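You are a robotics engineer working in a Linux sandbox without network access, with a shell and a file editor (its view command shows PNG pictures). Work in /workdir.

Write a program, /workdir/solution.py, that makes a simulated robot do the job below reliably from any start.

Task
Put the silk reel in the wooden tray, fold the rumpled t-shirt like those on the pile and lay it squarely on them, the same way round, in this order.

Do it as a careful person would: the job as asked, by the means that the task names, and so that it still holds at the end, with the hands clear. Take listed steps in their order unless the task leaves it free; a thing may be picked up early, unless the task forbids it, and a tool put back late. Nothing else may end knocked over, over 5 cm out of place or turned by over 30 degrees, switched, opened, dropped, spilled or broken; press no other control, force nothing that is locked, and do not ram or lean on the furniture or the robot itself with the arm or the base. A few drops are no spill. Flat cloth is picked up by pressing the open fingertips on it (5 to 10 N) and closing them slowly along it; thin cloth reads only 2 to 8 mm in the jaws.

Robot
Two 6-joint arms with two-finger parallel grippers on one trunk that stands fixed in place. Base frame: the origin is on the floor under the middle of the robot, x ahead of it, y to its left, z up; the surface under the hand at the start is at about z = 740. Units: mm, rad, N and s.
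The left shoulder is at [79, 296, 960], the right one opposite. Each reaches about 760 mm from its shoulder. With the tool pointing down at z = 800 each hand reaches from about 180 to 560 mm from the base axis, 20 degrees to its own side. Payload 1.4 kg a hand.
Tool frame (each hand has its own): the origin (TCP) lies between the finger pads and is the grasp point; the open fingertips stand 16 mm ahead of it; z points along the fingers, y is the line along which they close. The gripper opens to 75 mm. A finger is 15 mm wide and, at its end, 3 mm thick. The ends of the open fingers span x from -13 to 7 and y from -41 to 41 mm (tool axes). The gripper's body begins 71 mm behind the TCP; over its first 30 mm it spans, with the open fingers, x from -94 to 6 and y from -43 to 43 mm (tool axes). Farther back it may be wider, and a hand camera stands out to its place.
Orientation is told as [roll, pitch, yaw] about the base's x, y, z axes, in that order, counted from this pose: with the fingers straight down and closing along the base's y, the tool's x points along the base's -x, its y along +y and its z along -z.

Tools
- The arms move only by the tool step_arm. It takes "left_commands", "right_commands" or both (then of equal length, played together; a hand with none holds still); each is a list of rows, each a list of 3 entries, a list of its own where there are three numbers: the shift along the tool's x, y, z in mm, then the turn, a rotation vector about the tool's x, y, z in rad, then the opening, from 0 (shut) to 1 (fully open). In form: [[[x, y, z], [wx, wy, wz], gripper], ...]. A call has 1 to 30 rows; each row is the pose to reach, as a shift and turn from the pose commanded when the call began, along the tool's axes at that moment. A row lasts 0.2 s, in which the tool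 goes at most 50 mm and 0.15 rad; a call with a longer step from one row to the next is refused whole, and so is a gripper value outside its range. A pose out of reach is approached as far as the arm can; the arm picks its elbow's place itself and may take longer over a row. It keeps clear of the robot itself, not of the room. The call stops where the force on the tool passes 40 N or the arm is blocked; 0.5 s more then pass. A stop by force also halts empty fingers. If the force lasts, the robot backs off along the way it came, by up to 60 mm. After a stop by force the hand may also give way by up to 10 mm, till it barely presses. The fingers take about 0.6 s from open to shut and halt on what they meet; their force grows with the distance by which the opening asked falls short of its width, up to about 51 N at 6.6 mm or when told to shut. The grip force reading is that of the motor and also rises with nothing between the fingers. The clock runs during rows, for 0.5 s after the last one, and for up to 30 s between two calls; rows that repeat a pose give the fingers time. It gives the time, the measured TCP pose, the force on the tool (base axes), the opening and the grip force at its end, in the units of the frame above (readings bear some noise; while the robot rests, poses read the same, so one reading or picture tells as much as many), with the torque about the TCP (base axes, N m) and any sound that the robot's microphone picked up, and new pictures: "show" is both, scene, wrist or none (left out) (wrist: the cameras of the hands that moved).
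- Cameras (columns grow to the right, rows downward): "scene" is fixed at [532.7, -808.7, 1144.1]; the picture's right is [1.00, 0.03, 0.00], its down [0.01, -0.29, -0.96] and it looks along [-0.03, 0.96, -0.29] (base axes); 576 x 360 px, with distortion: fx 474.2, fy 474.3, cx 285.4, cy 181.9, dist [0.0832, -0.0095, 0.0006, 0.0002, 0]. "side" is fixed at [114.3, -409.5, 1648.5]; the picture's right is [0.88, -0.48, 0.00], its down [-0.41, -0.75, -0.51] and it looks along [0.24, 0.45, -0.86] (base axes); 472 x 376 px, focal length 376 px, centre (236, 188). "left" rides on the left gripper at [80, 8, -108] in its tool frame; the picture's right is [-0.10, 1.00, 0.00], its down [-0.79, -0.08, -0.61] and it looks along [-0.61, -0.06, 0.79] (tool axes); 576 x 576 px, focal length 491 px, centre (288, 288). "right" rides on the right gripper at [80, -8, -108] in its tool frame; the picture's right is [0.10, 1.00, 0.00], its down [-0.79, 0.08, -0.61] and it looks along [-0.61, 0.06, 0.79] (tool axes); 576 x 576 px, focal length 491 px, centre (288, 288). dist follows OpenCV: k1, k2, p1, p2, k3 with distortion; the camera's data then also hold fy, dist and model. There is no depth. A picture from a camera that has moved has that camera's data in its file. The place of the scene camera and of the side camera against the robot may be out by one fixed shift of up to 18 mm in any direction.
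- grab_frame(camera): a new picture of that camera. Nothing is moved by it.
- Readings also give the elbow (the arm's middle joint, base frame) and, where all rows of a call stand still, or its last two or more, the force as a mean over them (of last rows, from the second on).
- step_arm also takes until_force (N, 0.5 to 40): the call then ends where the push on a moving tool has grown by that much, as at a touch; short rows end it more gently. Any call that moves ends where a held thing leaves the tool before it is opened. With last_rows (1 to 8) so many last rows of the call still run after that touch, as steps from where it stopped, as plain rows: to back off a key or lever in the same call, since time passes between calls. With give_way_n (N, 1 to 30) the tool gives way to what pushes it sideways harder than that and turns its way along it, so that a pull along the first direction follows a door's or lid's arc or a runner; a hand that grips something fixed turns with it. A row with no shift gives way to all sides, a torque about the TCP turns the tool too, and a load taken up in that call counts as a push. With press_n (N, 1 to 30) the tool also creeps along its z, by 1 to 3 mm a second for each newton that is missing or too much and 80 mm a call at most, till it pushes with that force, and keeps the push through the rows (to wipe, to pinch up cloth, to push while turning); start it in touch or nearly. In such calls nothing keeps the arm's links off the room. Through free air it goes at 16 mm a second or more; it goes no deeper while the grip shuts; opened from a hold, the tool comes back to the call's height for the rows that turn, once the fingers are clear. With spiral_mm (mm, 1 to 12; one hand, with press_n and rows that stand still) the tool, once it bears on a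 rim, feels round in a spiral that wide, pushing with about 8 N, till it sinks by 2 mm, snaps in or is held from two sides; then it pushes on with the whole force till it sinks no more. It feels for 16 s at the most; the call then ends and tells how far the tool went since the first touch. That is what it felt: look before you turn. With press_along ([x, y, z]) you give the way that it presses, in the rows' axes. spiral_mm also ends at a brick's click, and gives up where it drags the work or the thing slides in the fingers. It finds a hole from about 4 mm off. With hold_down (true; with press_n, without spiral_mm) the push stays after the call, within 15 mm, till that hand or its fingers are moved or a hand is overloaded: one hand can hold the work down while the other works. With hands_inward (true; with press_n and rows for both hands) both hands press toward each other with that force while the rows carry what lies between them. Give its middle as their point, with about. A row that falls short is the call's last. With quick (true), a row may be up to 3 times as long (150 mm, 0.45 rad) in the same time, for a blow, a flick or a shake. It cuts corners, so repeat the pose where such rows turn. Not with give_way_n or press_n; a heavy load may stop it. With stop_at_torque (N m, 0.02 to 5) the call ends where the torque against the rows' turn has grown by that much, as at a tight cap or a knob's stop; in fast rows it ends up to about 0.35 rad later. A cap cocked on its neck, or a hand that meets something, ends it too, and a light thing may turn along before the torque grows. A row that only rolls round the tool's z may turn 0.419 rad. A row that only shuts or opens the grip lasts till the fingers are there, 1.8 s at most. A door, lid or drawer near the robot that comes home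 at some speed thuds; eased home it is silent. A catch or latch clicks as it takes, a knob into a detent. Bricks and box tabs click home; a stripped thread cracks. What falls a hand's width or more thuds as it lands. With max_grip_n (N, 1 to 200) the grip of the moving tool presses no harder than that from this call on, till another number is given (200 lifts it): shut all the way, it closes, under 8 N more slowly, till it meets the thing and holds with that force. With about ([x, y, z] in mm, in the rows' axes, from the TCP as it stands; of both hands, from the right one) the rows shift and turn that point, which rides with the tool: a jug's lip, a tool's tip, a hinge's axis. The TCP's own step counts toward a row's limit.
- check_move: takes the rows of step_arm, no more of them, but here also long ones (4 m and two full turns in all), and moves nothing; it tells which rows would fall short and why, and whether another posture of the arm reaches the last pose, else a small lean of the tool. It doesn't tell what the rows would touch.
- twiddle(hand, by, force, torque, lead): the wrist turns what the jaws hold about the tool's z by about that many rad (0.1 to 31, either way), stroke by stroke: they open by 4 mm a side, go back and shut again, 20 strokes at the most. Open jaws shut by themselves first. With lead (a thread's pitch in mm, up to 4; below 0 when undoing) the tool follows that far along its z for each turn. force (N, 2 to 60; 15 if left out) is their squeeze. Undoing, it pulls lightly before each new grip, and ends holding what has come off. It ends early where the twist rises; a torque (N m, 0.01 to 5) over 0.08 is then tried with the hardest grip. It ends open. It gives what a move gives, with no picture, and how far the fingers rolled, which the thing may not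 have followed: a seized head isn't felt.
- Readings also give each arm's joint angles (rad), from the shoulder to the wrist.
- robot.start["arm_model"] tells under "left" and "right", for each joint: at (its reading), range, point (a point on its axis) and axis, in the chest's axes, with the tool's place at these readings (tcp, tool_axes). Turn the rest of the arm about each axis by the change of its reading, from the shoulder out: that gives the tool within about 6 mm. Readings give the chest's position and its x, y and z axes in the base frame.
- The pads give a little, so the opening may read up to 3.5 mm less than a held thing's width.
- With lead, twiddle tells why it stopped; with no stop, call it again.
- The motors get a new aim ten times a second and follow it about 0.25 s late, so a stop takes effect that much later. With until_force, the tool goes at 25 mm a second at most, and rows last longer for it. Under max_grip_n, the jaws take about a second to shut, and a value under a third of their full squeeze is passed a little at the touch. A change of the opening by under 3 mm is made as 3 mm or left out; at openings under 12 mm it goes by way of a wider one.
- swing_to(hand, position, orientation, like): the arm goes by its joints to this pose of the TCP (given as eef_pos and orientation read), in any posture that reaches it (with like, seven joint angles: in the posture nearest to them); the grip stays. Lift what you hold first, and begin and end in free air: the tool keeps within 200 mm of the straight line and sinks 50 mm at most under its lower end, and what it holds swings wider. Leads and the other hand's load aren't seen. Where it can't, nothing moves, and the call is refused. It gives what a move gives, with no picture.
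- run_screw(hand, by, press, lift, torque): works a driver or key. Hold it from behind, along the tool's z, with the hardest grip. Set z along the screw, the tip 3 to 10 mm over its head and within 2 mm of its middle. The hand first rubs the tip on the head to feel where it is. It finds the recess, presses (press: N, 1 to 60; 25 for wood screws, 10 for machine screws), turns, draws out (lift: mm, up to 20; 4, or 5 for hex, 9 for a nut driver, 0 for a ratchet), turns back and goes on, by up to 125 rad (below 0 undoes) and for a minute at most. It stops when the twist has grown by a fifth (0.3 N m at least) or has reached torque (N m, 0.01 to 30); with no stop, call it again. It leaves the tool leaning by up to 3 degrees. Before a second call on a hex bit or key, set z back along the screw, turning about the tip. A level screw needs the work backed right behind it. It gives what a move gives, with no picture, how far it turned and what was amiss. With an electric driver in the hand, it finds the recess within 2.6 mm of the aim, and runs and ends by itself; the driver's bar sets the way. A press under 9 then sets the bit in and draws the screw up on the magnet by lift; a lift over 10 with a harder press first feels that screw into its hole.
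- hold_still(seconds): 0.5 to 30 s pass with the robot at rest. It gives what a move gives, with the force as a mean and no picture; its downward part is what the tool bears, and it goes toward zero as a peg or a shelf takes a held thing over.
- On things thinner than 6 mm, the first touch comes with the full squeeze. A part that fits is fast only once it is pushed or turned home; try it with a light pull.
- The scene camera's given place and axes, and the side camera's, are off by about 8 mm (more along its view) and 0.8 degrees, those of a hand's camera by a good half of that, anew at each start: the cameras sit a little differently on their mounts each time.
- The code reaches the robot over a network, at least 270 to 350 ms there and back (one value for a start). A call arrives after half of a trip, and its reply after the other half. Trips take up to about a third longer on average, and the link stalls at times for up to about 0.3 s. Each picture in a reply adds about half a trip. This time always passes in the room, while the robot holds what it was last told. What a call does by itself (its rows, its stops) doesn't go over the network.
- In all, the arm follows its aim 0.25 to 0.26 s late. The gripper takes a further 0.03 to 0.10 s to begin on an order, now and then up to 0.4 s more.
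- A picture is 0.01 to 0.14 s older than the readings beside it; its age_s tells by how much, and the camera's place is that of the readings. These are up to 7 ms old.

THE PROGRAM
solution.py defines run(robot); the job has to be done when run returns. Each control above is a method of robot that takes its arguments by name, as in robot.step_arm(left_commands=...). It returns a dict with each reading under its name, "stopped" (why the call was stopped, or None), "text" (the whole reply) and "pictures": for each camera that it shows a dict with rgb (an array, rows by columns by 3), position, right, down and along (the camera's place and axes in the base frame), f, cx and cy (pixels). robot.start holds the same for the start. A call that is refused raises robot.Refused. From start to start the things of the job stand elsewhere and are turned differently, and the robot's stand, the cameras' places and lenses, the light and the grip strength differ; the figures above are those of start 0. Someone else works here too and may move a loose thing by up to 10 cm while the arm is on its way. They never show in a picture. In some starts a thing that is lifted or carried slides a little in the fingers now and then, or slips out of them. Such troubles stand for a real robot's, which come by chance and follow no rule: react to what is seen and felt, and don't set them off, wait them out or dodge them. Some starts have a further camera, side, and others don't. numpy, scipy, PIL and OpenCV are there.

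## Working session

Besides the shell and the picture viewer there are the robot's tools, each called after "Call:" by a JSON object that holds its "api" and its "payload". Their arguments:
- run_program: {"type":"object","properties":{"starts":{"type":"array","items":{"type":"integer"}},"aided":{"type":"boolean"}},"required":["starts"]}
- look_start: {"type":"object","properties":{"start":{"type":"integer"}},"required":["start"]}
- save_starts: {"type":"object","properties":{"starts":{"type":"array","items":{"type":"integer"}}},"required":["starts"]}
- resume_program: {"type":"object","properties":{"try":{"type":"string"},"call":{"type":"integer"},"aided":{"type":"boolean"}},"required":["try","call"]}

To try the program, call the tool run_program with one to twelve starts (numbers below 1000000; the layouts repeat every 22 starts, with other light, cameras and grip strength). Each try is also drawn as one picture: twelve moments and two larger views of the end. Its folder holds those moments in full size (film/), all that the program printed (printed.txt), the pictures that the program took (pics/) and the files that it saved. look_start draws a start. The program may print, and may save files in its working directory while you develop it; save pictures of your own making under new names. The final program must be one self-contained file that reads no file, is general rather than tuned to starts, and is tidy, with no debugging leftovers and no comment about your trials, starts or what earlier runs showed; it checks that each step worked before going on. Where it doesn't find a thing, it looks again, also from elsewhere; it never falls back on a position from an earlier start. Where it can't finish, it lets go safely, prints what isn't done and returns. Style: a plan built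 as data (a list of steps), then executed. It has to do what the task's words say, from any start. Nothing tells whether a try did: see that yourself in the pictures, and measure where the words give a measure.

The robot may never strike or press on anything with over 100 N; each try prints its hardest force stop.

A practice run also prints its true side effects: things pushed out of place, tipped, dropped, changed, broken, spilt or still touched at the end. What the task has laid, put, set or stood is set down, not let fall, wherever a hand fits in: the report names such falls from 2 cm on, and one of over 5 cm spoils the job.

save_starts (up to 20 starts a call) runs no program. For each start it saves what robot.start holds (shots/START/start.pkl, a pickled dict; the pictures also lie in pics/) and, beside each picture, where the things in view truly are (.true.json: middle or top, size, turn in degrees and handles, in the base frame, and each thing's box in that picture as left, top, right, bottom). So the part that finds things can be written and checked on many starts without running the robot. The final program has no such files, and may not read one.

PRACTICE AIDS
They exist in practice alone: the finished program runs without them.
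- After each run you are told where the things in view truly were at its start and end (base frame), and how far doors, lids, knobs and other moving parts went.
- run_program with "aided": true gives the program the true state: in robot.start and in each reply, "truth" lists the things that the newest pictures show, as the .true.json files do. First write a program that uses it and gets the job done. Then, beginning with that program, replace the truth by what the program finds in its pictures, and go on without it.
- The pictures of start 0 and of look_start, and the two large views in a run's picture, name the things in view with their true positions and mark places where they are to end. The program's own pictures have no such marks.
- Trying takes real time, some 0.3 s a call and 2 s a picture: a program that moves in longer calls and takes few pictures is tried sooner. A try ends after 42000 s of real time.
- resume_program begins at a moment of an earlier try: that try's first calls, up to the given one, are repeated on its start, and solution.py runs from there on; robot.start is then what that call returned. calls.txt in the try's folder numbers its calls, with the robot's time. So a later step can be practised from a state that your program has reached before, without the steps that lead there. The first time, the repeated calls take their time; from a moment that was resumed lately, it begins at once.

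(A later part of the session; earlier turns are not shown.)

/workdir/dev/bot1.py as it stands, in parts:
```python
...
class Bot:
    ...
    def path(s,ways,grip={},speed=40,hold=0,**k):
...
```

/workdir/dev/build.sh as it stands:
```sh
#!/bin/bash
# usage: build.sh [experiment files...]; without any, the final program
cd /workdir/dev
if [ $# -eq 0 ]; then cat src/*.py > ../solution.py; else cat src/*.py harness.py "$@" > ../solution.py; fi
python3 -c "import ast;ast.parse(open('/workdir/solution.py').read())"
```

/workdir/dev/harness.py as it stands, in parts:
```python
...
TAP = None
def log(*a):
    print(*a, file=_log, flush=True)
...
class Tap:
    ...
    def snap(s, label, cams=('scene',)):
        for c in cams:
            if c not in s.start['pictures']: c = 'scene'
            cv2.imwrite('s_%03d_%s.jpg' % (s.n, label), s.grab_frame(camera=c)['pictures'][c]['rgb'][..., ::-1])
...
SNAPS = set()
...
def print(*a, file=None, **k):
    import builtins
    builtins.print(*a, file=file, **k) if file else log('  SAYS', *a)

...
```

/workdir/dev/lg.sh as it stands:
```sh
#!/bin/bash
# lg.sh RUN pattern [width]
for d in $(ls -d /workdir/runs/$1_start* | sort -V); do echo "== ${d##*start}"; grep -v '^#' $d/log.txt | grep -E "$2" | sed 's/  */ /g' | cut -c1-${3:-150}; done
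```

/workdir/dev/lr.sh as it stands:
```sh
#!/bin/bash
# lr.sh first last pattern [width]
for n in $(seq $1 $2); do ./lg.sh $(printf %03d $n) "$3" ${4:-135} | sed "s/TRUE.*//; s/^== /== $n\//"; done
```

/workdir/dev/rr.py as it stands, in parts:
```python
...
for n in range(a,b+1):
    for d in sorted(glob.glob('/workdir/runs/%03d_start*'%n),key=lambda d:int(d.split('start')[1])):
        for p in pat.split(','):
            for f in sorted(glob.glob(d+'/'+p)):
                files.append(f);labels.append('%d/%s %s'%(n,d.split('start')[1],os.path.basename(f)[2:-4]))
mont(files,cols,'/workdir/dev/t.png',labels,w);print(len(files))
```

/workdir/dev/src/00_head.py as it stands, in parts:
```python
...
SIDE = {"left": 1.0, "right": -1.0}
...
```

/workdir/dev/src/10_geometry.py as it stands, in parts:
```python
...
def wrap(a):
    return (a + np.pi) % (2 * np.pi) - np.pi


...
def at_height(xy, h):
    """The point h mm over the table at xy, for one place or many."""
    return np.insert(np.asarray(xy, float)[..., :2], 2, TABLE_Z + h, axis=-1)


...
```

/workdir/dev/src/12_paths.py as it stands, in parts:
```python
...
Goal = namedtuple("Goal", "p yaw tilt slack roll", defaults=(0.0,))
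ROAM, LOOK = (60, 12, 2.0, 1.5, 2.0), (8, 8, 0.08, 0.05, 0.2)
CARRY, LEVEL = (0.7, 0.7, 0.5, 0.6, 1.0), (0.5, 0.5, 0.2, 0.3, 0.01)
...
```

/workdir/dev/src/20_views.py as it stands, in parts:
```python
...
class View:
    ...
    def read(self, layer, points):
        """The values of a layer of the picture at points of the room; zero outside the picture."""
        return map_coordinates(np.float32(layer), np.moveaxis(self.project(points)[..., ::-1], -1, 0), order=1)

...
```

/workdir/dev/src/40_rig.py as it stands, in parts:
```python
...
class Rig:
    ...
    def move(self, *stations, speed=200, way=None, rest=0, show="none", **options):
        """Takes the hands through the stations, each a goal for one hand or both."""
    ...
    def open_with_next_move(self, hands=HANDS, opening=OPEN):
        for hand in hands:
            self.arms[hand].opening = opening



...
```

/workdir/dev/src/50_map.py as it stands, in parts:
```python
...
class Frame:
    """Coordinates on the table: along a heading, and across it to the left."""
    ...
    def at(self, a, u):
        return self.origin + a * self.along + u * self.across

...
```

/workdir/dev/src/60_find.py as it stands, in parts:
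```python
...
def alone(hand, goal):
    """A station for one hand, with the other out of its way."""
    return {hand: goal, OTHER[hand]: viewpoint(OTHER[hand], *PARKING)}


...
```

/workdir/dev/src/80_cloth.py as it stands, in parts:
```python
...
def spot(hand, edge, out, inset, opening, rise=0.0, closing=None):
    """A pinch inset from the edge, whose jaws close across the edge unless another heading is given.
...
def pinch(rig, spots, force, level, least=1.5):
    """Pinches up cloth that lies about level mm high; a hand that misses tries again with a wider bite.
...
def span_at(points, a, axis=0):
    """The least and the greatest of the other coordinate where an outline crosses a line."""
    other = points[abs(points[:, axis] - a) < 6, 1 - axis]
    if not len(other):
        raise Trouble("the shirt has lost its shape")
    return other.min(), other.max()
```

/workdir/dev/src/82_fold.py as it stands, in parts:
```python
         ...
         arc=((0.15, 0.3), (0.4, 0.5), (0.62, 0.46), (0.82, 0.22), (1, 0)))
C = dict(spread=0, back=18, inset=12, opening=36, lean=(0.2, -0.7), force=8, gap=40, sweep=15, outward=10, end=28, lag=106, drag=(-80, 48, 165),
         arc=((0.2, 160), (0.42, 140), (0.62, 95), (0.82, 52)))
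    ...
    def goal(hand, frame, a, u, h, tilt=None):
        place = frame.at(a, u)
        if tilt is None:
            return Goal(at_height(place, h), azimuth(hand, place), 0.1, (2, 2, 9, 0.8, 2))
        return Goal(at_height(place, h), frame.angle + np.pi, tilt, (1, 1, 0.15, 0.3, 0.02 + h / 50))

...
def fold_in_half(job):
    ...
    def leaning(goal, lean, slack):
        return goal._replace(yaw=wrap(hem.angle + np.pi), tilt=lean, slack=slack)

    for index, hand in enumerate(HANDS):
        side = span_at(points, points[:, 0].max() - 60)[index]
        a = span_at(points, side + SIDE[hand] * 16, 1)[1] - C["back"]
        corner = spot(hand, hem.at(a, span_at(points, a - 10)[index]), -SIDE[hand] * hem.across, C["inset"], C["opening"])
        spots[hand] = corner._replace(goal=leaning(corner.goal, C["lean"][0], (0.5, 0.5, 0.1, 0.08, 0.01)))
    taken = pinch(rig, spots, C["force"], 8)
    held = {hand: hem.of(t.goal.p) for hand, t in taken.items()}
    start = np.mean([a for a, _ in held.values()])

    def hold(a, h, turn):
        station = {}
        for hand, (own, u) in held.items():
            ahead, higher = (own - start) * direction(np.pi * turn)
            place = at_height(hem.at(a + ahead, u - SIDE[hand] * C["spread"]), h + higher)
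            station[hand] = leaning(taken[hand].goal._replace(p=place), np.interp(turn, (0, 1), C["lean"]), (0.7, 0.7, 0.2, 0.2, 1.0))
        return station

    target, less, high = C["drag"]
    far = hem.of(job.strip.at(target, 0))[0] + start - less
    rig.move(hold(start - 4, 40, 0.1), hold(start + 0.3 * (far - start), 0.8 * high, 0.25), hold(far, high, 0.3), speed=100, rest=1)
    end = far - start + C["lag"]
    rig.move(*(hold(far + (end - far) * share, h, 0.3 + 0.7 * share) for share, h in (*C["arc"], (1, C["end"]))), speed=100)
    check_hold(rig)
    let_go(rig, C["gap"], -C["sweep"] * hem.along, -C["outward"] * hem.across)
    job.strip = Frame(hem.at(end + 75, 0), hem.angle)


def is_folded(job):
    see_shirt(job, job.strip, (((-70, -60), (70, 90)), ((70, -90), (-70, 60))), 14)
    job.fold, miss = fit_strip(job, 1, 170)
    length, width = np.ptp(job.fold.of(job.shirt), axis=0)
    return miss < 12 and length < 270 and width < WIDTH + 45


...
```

View /workdir/dev/t.png

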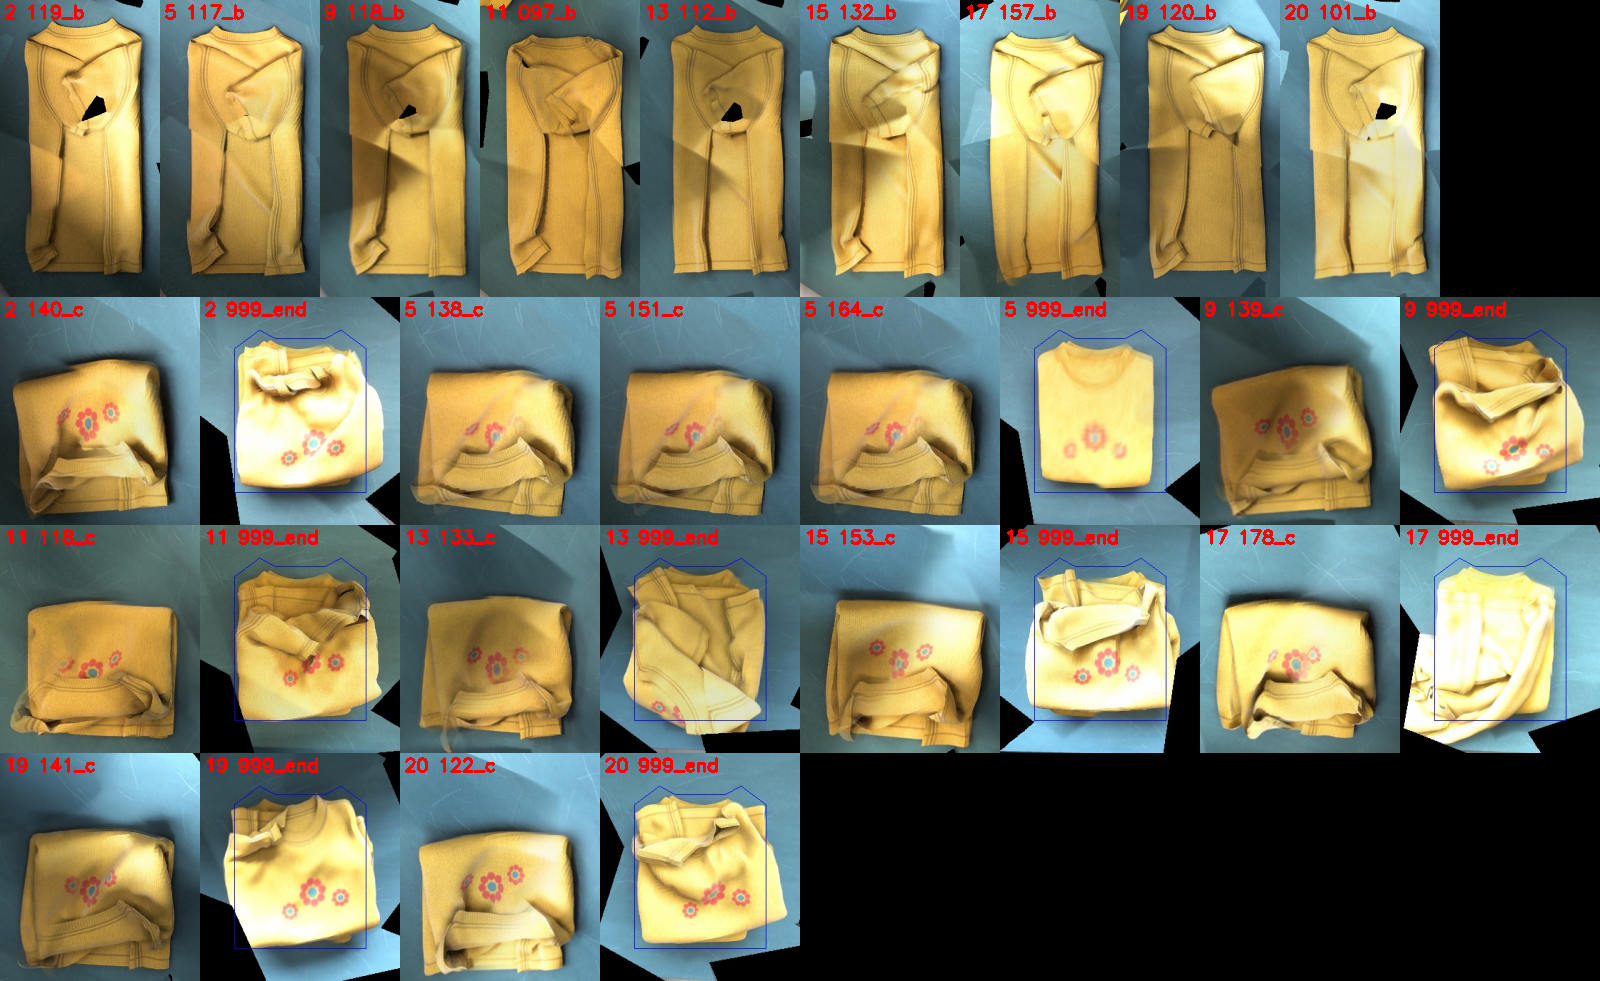

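```bash
cd /workdir/dev && grep -H '#STATE' /workdir/runs/054_start*/log.txt | sed 's/.*054_start//; s/\/log.txt:#STATE//' | awk '{a[$1]=a[$1]" "$2$3} END{for(k in a) print k":"a[k]}' | sort -n | tr '\n' ';'; echo; ./lg.sh 054 'hold|pinch' 120 | awk '/==/{print;next}{l[NR]=$0; print}' | grep -A12 -E '== (20)$'
python3 - <<'E'
p='src/82_fold.py'; s=open(p).read()
s=s.replace('''u - SIDE[hand] * C["spread"]), h + higher)''','''u + SIDE[hand] * np.interp(turn, (0, 0.1, 0.8, 1), (0, C["slack"], C["slack"], -C["spread"]))), h + higher)''')
s=s.replace('C = dict(spread=0,','C = dict(spread=0, slack=0,')
s=s.replace('''    end = far - start + C["lag"]
''','''    end = far - start + C["lag"]
    if C.get("snap"): TAP.snap("top")
''')
open(p,'w').write(s)
E
cat > queue.txt <<'E'
054_start20 B C TRIES=1;SNAPS={'C'};C.update(snap=1,slack=18)
054_start20 B C TRIES=1;SNAPS={'C'};C.update(snap=1,slack=18,back=12,lean=(0.55,-0.7))
054_start20 B C TRIES=1;SNAPS={'C'};C.update(snap=1,gap=22,sweep=45,end=20,outward=0)
E
./build.sh x1.py
```

```text
0: S18 R78;1: S18;2: S18 R76 A100 B119 C140 D173;3: S18;5: S18 R76 A98 B117 C138;9: S18 R75 A99 B118 C139 D172;11: S18 R56 A78 B97 C118 D162;13: S18 R56 A78 B112 C133 D164;15: S18 R91 A113 B132 C153 D184;17: S18 R74 A102 B157 C178 D209;19: S18 R75 A101 B120 C141 D185;20: S18 R58 A82 B101 C122 D179;
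== 20
 hold r off[-2,1,-2] ang[1,34,0] w30.8
 hold r off[-1,-2,-1] ang[63,35,0] w30.8
 pinch l-4 r-2 l off[0,1,1] ang[-16,1,0] w3.8 r off[-1,2,-2] ang[2,19,0] w4.6
 hold l off[-3,-2,-6] ang[-105,-9,21] w2.3 r off[7,2,-1] ang[-42,-10,22] w4.2
 pinch l-4 r+4 l off[-1,-3,-4] ang[42,15,0] w2.3 r off[3,-2,2] ang[43,4,-1] w1.9
 hold l off[0,0,0] ang[43,20,-14] w2.3 r off[0,0,1] ang[41,5,-2] w1.9
 pinch l+0 r+2 l off[5,-7,1] ang[44,20,-2] w3.0 r off[-4,4,-2] ang[42,4,1] w4.6
 hold l off[5,-2,1] ang[47,-30,-10] w3.0 r off[-2,3,0] ang[46,22,-19] w4.2
 pinch l+8 r-0 l off[8,-5,-4] ang[49,3,-2] w3.8 r off[-5,8,3] ang[46,42,1] w3.0
 pinch r-2 r off[-2,5,2] ang[46,42,1] w1.5
 pinch r-6 r off[-4,7,1] ang[47,41,1] w6.5
 hold l off[-2,0,-5] ang[45,26,-16] w3.0 r off[-4,2,-9] ang[47,38,4] w6.1
```

Call:
{"api": "resume_program", "payload": {"try": "054_start20", "call": 101}}

```text
start 20: the program ran to its end; ended at 226 s after 25 calls; force stops 0; side effects: none; picture: runs/055_start20/film.png
truly, at the start (base frame, mm): silk reel middle [573.0, -294.0, 761.0], turned 109.0 degrees; wooden tray top [333.0, 214.0, 744.0], turned -97.0 degrees; rumpled t-shirt middle [443.0, -1.0, 748.0], its own corners (two of the hem, then the upper outer ends) [[357.0, 144.0, 742.0], [251.0, -89.0, 742.0], [508.0, -235.0, 743.0], [481.0, 202.0, 741.0]], the middle of its top edge [618.0, 7.0, 742.0], 68% lying open; folded yellow t-shirt middle [388.0, -417.0, 771.0], turned -89.0 degrees; folded yellow t-shirt middle [399.0, -424.0, 750.0], turned -91.0 degrees; wooden tray middle [333.0, 214.0, 750.0], turned -97.0 degrees
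truly, at the end (base frame, mm): silk reel middle [335.0, 221.0, 766.0], turned 172.0 degrees; wooden tray top [333.0, 214.0, 744.0], turned -97.0 degrees; rumpled t-shirt middle [531.0, -18.0, 753.0], its own corners (two of the hem, then the upper outer ends) [[572.0, 83.0, 753.0], [640.0, 17.0, 747.0], [519.0, 29.0, 754.0], [535.0, -22.0, 745.0]], the middle of its top edge [542.0, -14.0, 767.0], 30% lying open; wooden tray middle [333.0, 214.0, 750.0], turned -97.0 degrees; folded yellow t-shirt middle [388.0, -417.0, 771.0], turned -89.0 degrees; folded yellow t-shirt middle [399.0, -424.0, 750.0], turned -91.0 degrees
```

Call:
{"api": "resume_program", "payload": {"try": "054_start20", "call": 101}}

```text
start 20: the program ran to its end; ended at 226 s after 25 calls; force stops 0; side effects: none; picture: runs/056_start20/film.png
truly, at the start (base frame, mm): silk reel middle [573.0, -294.0, 761.0], turned 109.0 degrees; wooden tray top [333.0, 214.0, 744.0], turned -97.0 degrees; rumpled t-shirt middle [443.0, -1.0, 748.0], its own corners (two of the hem, then the upper outer ends) [[357.0, 144.0, 742.0], [251.0, -89.0, 742.0], [508.0, -235.0, 743.0], [481.0, 202.0, 741.0]], the middle of its top edge [618.0, 7.0, 742.0], 68% lying open; folded yellow t-shirt middle [388.0, -417.0, 771.0], turned -89.0 degrees; folded yellow t-shirt middle [399.0, -424.0, 750.0], turned -91.0 degrees; wooden tray middle [333.0, 214.0, 750.0], turned -97.0 degrees
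truly, at the end (base frame, mm): silk reel middle [335.0, 221.0, 766.0], turned 172.0 degrees; wooden tray top [333.0, 214.0, 744.0], turned -97.0 degrees; rumpled t-shirt middle [539.0, -30.0, 755.0], its own corners (two of the hem, then the upper outer ends) [[581.0, 86.0, 754.0], [649.0, 29.0, 747.0], [519.0, -22.0, 751.0], [482.0, -15.0, 747.0]], the middle of its top edge [550.0, -4.0, 762.0], 30% lying open; wooden tray middle [333.0, 214.0, 750.0], turned -97.0 degrees; folded yellow t-shirt middle [388.0, -417.0, 771.0], turned -89.0 degrees; folded yellow t-shirt middle [399.0, -424.0, 750.0], turned -91.0 degrees
```

Call:
{"api": "resume_program", "payload": {"try": "054_start20", "call": 101}}

```text
start 20: the program ran to its end; ended at 225 s after 25 calls; force stops 0; side effects: none; picture: runs/057_start20/film.png
truly, at the start (base frame, mm): silk reel middle [573.0, -294.0, 761.0], turned 109.0 degrees; wooden tray top [333.0, 214.0, 744.0], turned -97.0 degrees; rumpled t-shirt middle [443.0, -1.0, 748.0], its own corners (two of the hem, then the upper outer ends) [[357.0, 144.0, 742.0], [251.0, -89.0, 742.0], [508.0, -235.0, 743.0], [481.0, 202.0, 741.0]], the middle of its top edge [618.0, 7.0, 742.0], 68% lying open; folded yellow t-shirt middle [388.0, -417.0, 771.0], turned -89.0 degrees; folded yellow t-shirt middle [399.0, -424.0, 750.0], turned -91.0 degrees; wooden tray middle [333.0, 214.0, 750.0], turned -97.0 degrees
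truly, at the end (base frame, mm): silk reel middle [335.0, 221.0, 766.0], turned 172.0 degrees; wooden tray top [333.0, 214.0, 744.0], turned -97.0 degrees; rumpled t-shirt middle [550.0, -14.0, 753.0], its own corners (two of the hem, then the upper outer ends) [[578.0, 91.0, 755.0], [646.0, 38.0, 747.0], [534.0, 30.0, 754.0], [561.0, -9.0, 745.0]], the middle of its top edge [562.0, -3.0, 765.0], 29% lying open; wooden tray middle [333.0, 214.0, 750.0], turned -97.0 degrees; folded yellow t-shirt middle [388.0, -417.0, 771.0], turned -89.0 degrees; folded yellow t-shirt middle [399.0, -424.0, 750.0], turned -91.0 degrees
```

```bash
cd /workdir/dev && cat mont.py | head -20; cat > cs.py <<'E'
# cs.py first last 'globs' cols : scene snaps cropped round the shirt + other pictures, at one height
import sys,glob,os,cv2,numpy as np
a,b,pat,cols=int(sys.argv[1]),int(sys.argv[2]),sys.argv[3],int(sys.argv[4]); H=int(sys.argv[5]) if len(sys.argv)>5 else 280
cx,cy,hw,hh=[int(v) for v in (sys.argv[6] if len(sys.argv)>6 else '270,230,110,90').split(',')]
T=[]
for n in range(a,b+1):
    for d in sorted(glob.glob('/workdir/runs/%03d_start*'%n),key=lambda d:int(d.split('start')[1])):
        for p in pat.split(','):
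            for f in sorted(glob.glob(d+'/'+p)):
                im=cv2.imread(f)
                if os.path.basename(f).startswith('s_') and im.shape[1]==576: im=im[max(cy-hh,0):cy+hh,max(cx-hw,0):cx+hw]
                im=cv2.resize(im,(im.shape[1]*H//im.shape[0],H),interpolation=cv2.INTER_CUBIC if im.shape[0]<H else cv2.INTER_AREA)
                cv2.putText(im,'%d/%s %s'%(n,d.split('start')[1],os.path.basename(f)[2:-4]),(2,14),0,0.5,(0,0,255),2); T.append(im)
R=[np.hstack(T[i:i+cols]) for i in range(0,len(T),cols)]; W=max(r.shape[1] for r in R)
cv2.imwrite('/workdir/dev/t.png',np.vstack([np.pad(r,((0,0),(0,W-r.shape[1]),(0,0))) for r in R])); print(len(T))
E
python3 cs.py 55 57 's_*top.jpg,s_*hold.jpg,o_*_c.jpg' 3 280 260,220,130,90
```

```text
import cv2,numpy as np,sys
def mont(files,cols,out,labels=None,w=None):
    ims=[cv2.imread(f) if isinstance(f,str) else f for f in files]
    if w: ims=[cv2.resize(i,(w,int(i.shape[0]*w/i.shape[1])),interpolation=cv2.INTER_AREA if w<i.shape[1] else cv2.INTER_CUBIC) for i in ims]
    H=max(i.shape[0] for i in ims);W=max(i.shape[1] for i in ims)
    rows=(len(ims)+cols-1)//cols
    M=np.zeros((rows*H,cols*W,3),np.uint8)
    for k,i in enumerate(ims):
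        r,c=divmod(k,cols); M[r*H:r*H+i.shape[0],c*W:c*W+i.shape[1]]=i
        if labels: cv2.putText(M,str(labels[k]),(c*W+4,r*H+18),0,0.6,(0,0,255),2)
    cv2.imwrite(out,M)
if __name__=='__main__':
    for j,rg in enumerate([range(0,12),range(12,24)]):
        mont([f'shots/{s}/pics/000_side.png' for s in rg],4,f'dev/side{j}.png',list(rg))
        mont([f'shots/{s}/pics/000_scene.png' for s in rg],3,f'dev/scene{j}.png',list(rg))
9
```

View /workdir/dev/t.png

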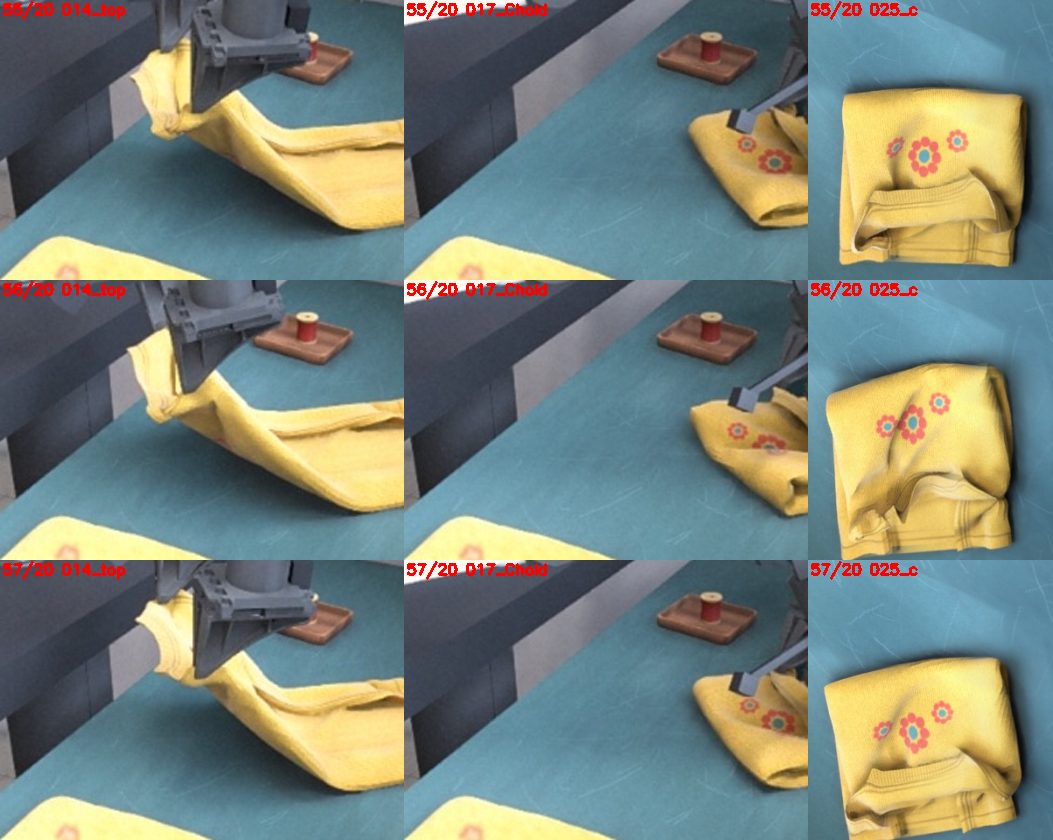

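```bash
cd /workdir/dev && python3 - <<'E'
import glob,re
for d in sorted(glob.glob('/workdir/runs/0[45][0-9]_start*')):
    n=int(d.split('/')[-1][:3])
    if n<41: continue
    L=[l for l in open(d+'/log.txt') if not l.startswith('#')]
    i=[k for k,l in enumerate(L) if l.startswith('C t')]
    if not i: continue
    seg=L[i[0]:]
    P=[l for l in seg if 'pinch' in l][:1]; H=[l for l in seg if 'hold' in l][:1]
    f=lambda l:' '.join(re.findall(r'ang(\[.*?\]) w([\d.]+)',l)[k][0] for k in range(len(re.findall('ang',l))))
    print(d.split('/')[-1], f(P[0]) if P else '', '->', f(H[0]) if H else '', L[0].split('C.update')[-1].strip()[:70] if n!=54 else '')
E
python3 cs.py 44 53 'o_*_c.jpg' 8 220
```

```text
041_start9 [-36,20,0] -> [-36,46,-12] [-22,13,25] (left=(48,22,30,0))
042_start9 [-36,13,4] -> [-42,34,14] [-46,5,23] (left=(16,26,30,0.05))
043_start9 [-36,13,4] -> [-48,49,11] [-38,31,11] (left=(16,26,30,0.05),force=14)
044_start0 [-35,3,4] -> [-26,37,-15] [-23,24,26] (left=(16,26,30,0.05))
045_start0 [-34,3,4] -> [-25,21,-15] [-22,33,19] (left=(16,32,42,0.05),force=10)
046_start9 [-144,-15,2] -> [-126,39,14] [-24,38,6] (cross=(12,12,36,0.4,-0.7))
047_start0 [-124,-21,2] -> [-119,36,3] [-18,38,21] (cross=(12,12,36,0.4,-0.7))
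048_start9 [-36,14,7] -> [-34,47,6] [-36,25,16] (left=(14,26,34,0.12),spread=3)
049_start0 [-35,3,8] -> [-38,42,10] [-44,8,34] (left=(14,26,34,0.12),spread=3)
050_start9 [-145,-15,2] [54,23,1] -> [-123,46,7] [59,23,-11] 019_start9 B TRIES=1;CLOSE={'C'}
051_start0 [-128,-20,2] [60,25,1] -> [-119,37,6] [52,35,-18] 019_start0 B TRIES=1;CLOSE={'C'}
052_start13 [-129,-9,2] [54,10,2] -> [-118,47,11] [53,26,-8] (back=18,lean=(0.2,-0.7))
053_start15 [-133,-6,2] [55,12,2] -> [-122,49,1] [56,21,-16] (back=18,lean=(0.2,-0.7))
054_start11 [54,-3,-3] [40,14,1] -> [45,-28,-11] [43,40,-11] 
054_start13 [55,19,-2] [54,5,2] -> [60,-34,-5] [40,34,-20] 
054_start15 [43,-3,-2] [39,22,2] -> [38,-24,-16] [35,26,-6] 
054_start17 [16,15,-3] [2,-7,2] -> [20,-20,-13] [16,9,8] 
054_start19 [17,20,-3] [13,-2,1] -> [25,-17,-13] [21,27,11] 
054_start2 [55,18,-2] [54,6,2] -> [59,-31,-8] [51,33,-20] 
054_start20 [44,20,-2] [42,4,1] -> [47,-30,-10] [46,22,-19] 
054_start5 [53,21,-2] [52,4,1] -> [56,-33,-7] [45,39,-20] 
054_start9 [53,18,-3] [52,5,2] -> [56,-31,-8] [53,28,-26] 
055_start20 [44,20,-2] [42,4,1] -> [46,-30,-13] [44,23,-19] (snap=1,slack=18)
056_start20 [44,38,-3] [46,28,2] -> [46,-30,-11] [44,23,-19] (snap=1,slack=18,back=12,lean=(0.55,-0.7))
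057_start20 [43,20,-2] [42,4,1] -> [47,-28,-8] [46,22,-19] (snap=1,gap=22,sweep=45,end=20,outward=0)
9
```

View /workdir/dev/t.png

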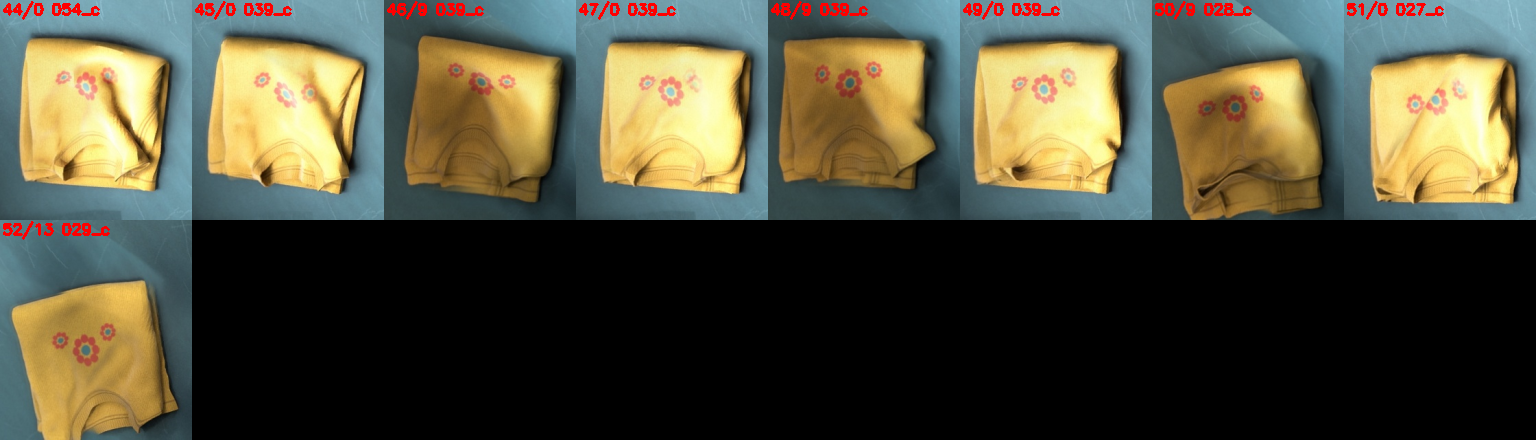

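```bash
cd /workdir/dev && grep -n "^C = " -A2 old/82_fold_mixed.py; sed -n '/^def fold_in_half/,/^def is_folded/p' old/82_fold_mixed.py
```

```text
15:C = dict(spread=0, left=(16, 26, 30, 0.1), right=(20, 16, 26, 0), force=8, gap=22, sweep=45, end=20, short=40, drag=(-80, 40, 165),
16-         arc=((0.2, 160), (0.42, 140), (0.62, 95), (0.82, 52)))
17-D = dict(inset=18, opening=44, force=9, length=165, rise=0.0, gap=40)
def fold_in_half(job):
    rig, hem = job.rig, job.hem
    points, spots = hem.of(job.shirt), {}
    for hand, side in zip(HANDS, span_at(points, points[:, 0].max() - 60)):
        inward, inset, opening, rise = C[hand]
        u = side + SIDE[hand] * inward
        spots[hand] = spot(hand, hem.at(span_at(points, u, 1)[1], u), hem.along, inset, opening, rise)
    cross, sense = C.get("cross"), 1
    if cross:
        back, inset, opening, tilt0, tilt1 = cross
        a = hem.of(spots["left"].edge)[0] - back
        s = spot("left", hem.at(a, span_at(points, a - 10)[0]), -hem.across, inset, opening)
        sense = -np.sign(direction(s.goal.yaw) @ hem.along)
        spots["left"] = s._replace(goal=s.goal._replace(tilt=sense * tilt0, slack=(0.5, 0.5, 0.1, 0.08, 0.01)))
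    rig.move({"right": viewpoint("right", *PARKING)}, way=ROAM)
    taken = {"left": pinch(rig, {"left": spots["left"]}, C["force"], 8)["left"]}
    rig.arms["left"].goal = rig.arms["left"].goal._replace(slack=(0.7, 0.7, 0.2, 0.3, 1.0))
    taken.update(pinch(rig, {"right": spots["right"]}, C["force"], 6))
    held = {hand: hem.of(t.goal.p) for hand, t in taken.items()}
    own = {hand: held[hand][0] - (8 if cross and hand == "left" else t.opening / 2) for hand, t in taken.items()}
    start, length = np.mean([p[0] for p in held.values()]), np.mean(list(own.values()))

    def hold(a, h, turn):
        station = {}
        for hand, t in taken.items():
            extra = (own[hand] - length) * direction(np.pi * turn)
            place = hem.at(a + extra[0], held[hand][1] - SIDE[hand] * C["spread"] * min(3 * turn, 1))
            station[hand] = t.goal._replace(p=at_height(place, h + extra[1]), tilt=0.8 * max(turn - 0.5, 0), slack=CARRY)
        if cross:
            station["left"] = station["left"]._replace(tilt=sense * (tilt0 + (tilt1 - tilt0) * turn), slack=(0.7, 0.7, 0.2, 0.2, 1.0))
        return station

    target, less, high = C["drag"]
    far = hem.of(job.strip.at(target, 0))[0] + length - less
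    rig.move(hold(start - 4, 40, 0.1), hold(start + 0.3 * (far - start), 0.8 * high, 0.25), hold(far, high, 0.3), speed=100, rest=1)
    end = far - length + C.get("lag", 58) + C["short"]
    rig.move(*(hold(far + (end - far) * share, h, 0.3 + 0.7 * share) for share, h in (*C["arc"], (1, C["end"]))), speed=100)
    check_hold(rig)
    let_go(rig, C["gap"], -C["sweep"] * hem.along)
    job.strip = Frame(hem.at(end + 65, 0), hem.angle)


def is_folded(job):
```

```bash
cd /workdir/dev && python3 - <<'E'
p='src/82_fold.py'; s=open(p).read()
s=s.replace('''    taken = pinch(rig, spots, C["force"], 8)
''','''    if C.get("mixed"):
        inward, inset, opening = C["mixed"]
        u = span_at(points, points[:, 0].max() - 60)[1] - inward
        spots["right"] = spot("right", hem.at(span_at(points, u, 1)[1], u), hem.along, inset, opening)
    taken = pinch(rig, spots, C["force"], 8)
''')
s=s.replace('''C["lean"]), (0.7, 0.7, 0.2, 0.2, 1.0))
''','''C["lean"]), (0.7, 0.7, 0.2, 0.2, 1.0))
            station[hand] = station[hand]._replace(yaw=station[hand].yaw - SIDE[hand] * np.interp(turn, (0.1, 0.3, 0.85, 1), (0, *C.get("twist", (0, 0, 0)))))
            if C.get("mixed") and hand == "right":
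                station[hand] = taken[hand].goal._replace(p=place, tilt=0.8 * max(turn - 0.5, 0), slack=CARRY)
''')
s=s.replace('''    job.strip = Frame(hem.at(end + 75, 0), hem.angle)
''','''    job.strip = Frame(hem.at(end + 75, 0), hem.angle)
    if C.get("stroke"):
        h, behind, beyond, opening, hand = C["stroke"]
        rig.open_with_next_move([hand], opening)
        way = [{hand: Goal(at_height(hem.at(end + a, 0), z), wrap(hem.angle + np.pi), 0.0, (1, 0.5, 0.2, 0.5, 0.05))} for a, z in ((behind + 15, 80), (behind, h), (-beyond, h), (-beyond - 15, 80))]
        rig.move(alone(hand, way[0][hand]), way=ROAM)
        rig.move(*way[1:], speed=100)
        rig.open_with_next_move()
''')
open(p,'w').write(s)
E
cat > queue.txt <<'E'
054_start20 B C TRIES=1;C.update(twist=(1.1,1.1,1.1),back=14)
054_start20 B C TRIES=1;C.update(mixed=(20,16,26),back=14,lean=(0.4,-0.7))
054_start20 B C TRIES=1;C.update(stroke=(24,75,45,30,'left'))
E
./build.sh x1.py
```

```text
(no output)
```

Call:
{"api": "resume_program", "payload": {"try": "054_start20", "call": 101}}

```text
start 20: the program ran to its end; ended at 225 s after 23 calls; force stops 0; side effects: none; picture: runs/058_start20/film.png
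truly, at the start (base frame, mm): silk reel middle [573.0, -294.0, 761.0], turned 109.0 degrees; wooden tray top [333.0, 214.0, 744.0], turned -97.0 degrees; rumpled t-shirt middle [443.0, -1.0, 748.0], its own corners (two of the hem, then the upper outer ends) [[357.0, 144.0, 742.0], [251.0, -89.0, 742.0], [508.0, -235.0, 743.0], [481.0, 202.0, 741.0]], the middle of its top edge [618.0, 7.0, 742.0], 68% lying open; folded yellow t-shirt middle [388.0, -417.0, 771.0], turned -89.0 degrees; folded yellow t-shirt middle [399.0, -424.0, 750.0], turned -91.0 degrees; wooden tray middle [333.0, 214.0, 750.0], turned -97.0 degrees
truly, at the end (base frame, mm): silk reel middle [335.0, 221.0, 766.0], turned 172.0 degrees; wooden tray top [333.0, 214.0, 744.0], turned -97.0 degrees; rumpled t-shirt middle [520.0, -21.0, 754.0], its own corners (two of the hem, then the upper outer ends) [[564.0, 71.0, 754.0], [626.0, 6.0, 750.0], [515.0, 25.0, 752.0], [549.0, -18.0, 748.0]], the middle of its top edge [549.0, -17.0, 784.0], 28% lying open; wooden tray middle [333.0, 214.0, 750.0], turned -97.0 degrees; folded yellow t-shirt middle [388.0, -417.0, 771.0], turned -89.0 degrees; folded yellow t-shirt middle [399.0, -424.0, 750.0], turned -91.0 degrees
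```

Call:
{"api": "resume_program", "payload": {"try": "054_start20", "call": 101}}

```text
start 20: the program ran to its end; ended at 220 s after 23 calls; force stops 0; side effects: none; picture: runs/059_start20/film.png
truly, at the start (base frame, mm): silk reel middle [573.0, -294.0, 761.0], turned 109.0 degrees; wooden tray top [333.0, 214.0, 744.0], turned -97.0 degrees; rumpled t-shirt middle [443.0, -1.0, 748.0], its own corners (two of the hem, then the upper outer ends) [[357.0, 144.0, 742.0], [251.0, -89.0, 742.0], [508.0, -235.0, 743.0], [481.0, 202.0, 741.0]], the middle of its top edge [618.0, 7.0, 742.0], 68% lying open; folded yellow t-shirt middle [388.0, -417.0, 771.0], turned -89.0 degrees; folded yellow t-shirt middle [399.0, -424.0, 750.0], turned -91.0 degrees; wooden tray middle [333.0, 214.0, 750.0], turned -97.0 degrees
truly, at the end (base frame, mm): silk reel middle [335.0, 221.0, 766.0], turned 172.0 degrees; wooden tray top [333.0, 214.0, 744.0], turned -97.0 degrees; rumpled t-shirt middle [510.0, -26.0, 753.0], its own corners (two of the hem, then the upper outer ends) [[582.0, 66.0, 753.0], [637.0, -6.0, 747.0], [495.0, 5.0, 752.0], [467.0, -30.0, 744.0]], the middle of its top edge [562.0, 4.0, 770.0], 32% lying open; wooden tray middle [333.0, 214.0, 750.0], turned -97.0 degrees; folded yellow t-shirt middle [388.0, -417.0, 771.0], turned -89.0 degrees; folded yellow t-shirt middle [399.0, -424.0, 750.0], turned -91.0 degrees
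```

Call:
{"api": "resume_program", "payload": {"try": "054_start20", "call": 101}}

```text
start 20: the program ran to its end; ended at 231 s after 27 calls; force stops 0; side effects: none; picture: runs/060_start20/film.png
truly, at the start (base frame, mm): silk reel middle [573.0, -294.0, 761.0], turned 109.0 degrees; wooden tray top [333.0, 214.0, 744.0], turned -97.0 degrees; rumpled t-shirt middle [443.0, -1.0, 748.0], its own corners (two of the hem, then the upper outer ends) [[357.0, 144.0, 742.0], [251.0, -89.0, 742.0], [508.0, -235.0, 743.0], [481.0, 202.0, 741.0]], the middle of its top edge [618.0, 7.0, 742.0], 68% lying open; folded yellow t-shirt middle [388.0, -417.0, 771.0], turned -89.0 degrees; folded yellow t-shirt middle [399.0, -424.0, 750.0], turned -91.0 degrees; wooden tray middle [333.0, 214.0, 750.0], turned -97.0 degrees
truly, at the end (base frame, mm): silk reel middle [335.0, 221.0, 766.0], turned 172.0 degrees; wooden tray top [333.0, 214.0, 744.0], turned -97.0 degrees; rumpled t-shirt middle [547.0, -13.0, 752.0], its own corners (two of the hem, then the upper outer ends) [[589.0, 78.0, 754.0], [648.0, 15.0, 746.0], [533.0, 29.0, 756.0], [557.0, -8.0, 744.0]], the middle of its top edge [611.0, 75.0, 753.0], 31% lying open; wooden tray middle [333.0, 214.0, 750.0], turned -97.0 degrees; folded yellow t-shirt middle [388.0, -417.0, 771.0], turned -89.0 degrees; folded yellow t-shirt middle [399.0, -424.0, 750.0], turned -91.0 degrees
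```

```bash
cd /workdir/dev && ./lr.sh 58 60 'pinch|hold|SAYS|CHECK|Error'; python3 cs.py 58 60 'o_*_c.jpg' 4 320
```

```text
== 58/20
 pinch l+2 r+2 l off[6,-9,1] ang[44,20,-3] w2.3 r off[-4,5,-2] ang[43,4,2] w3.0
 hold l off[6,-2,3] ang[-22,18,-29] w1.9 r off[-8,5,-2] ang[100,0,-26] w3.0
== 59/20
 pinch l+0 r+2 l off[6,-7,2] ang[45,31,-2] w3.4 r off[6,3,-1] ang[-61,-6,2] w1.9
 hold l off[3,-1,1] ang[48,-30,-9] w3.4 r off[-2,0,0] ang[-45,24,16] w1.9
== 60/20
 pinch l+2 r+0 l off[5,-7,1] ang[43,21,-2] w3.0 r off[-5,4,-2] ang[42,4,2] w4.6
 hold l off[4,-1,-4] ang[47,-30,-10] w3.0 r off[-2,2,0] ang[46,22,-19] w4.2
3
```

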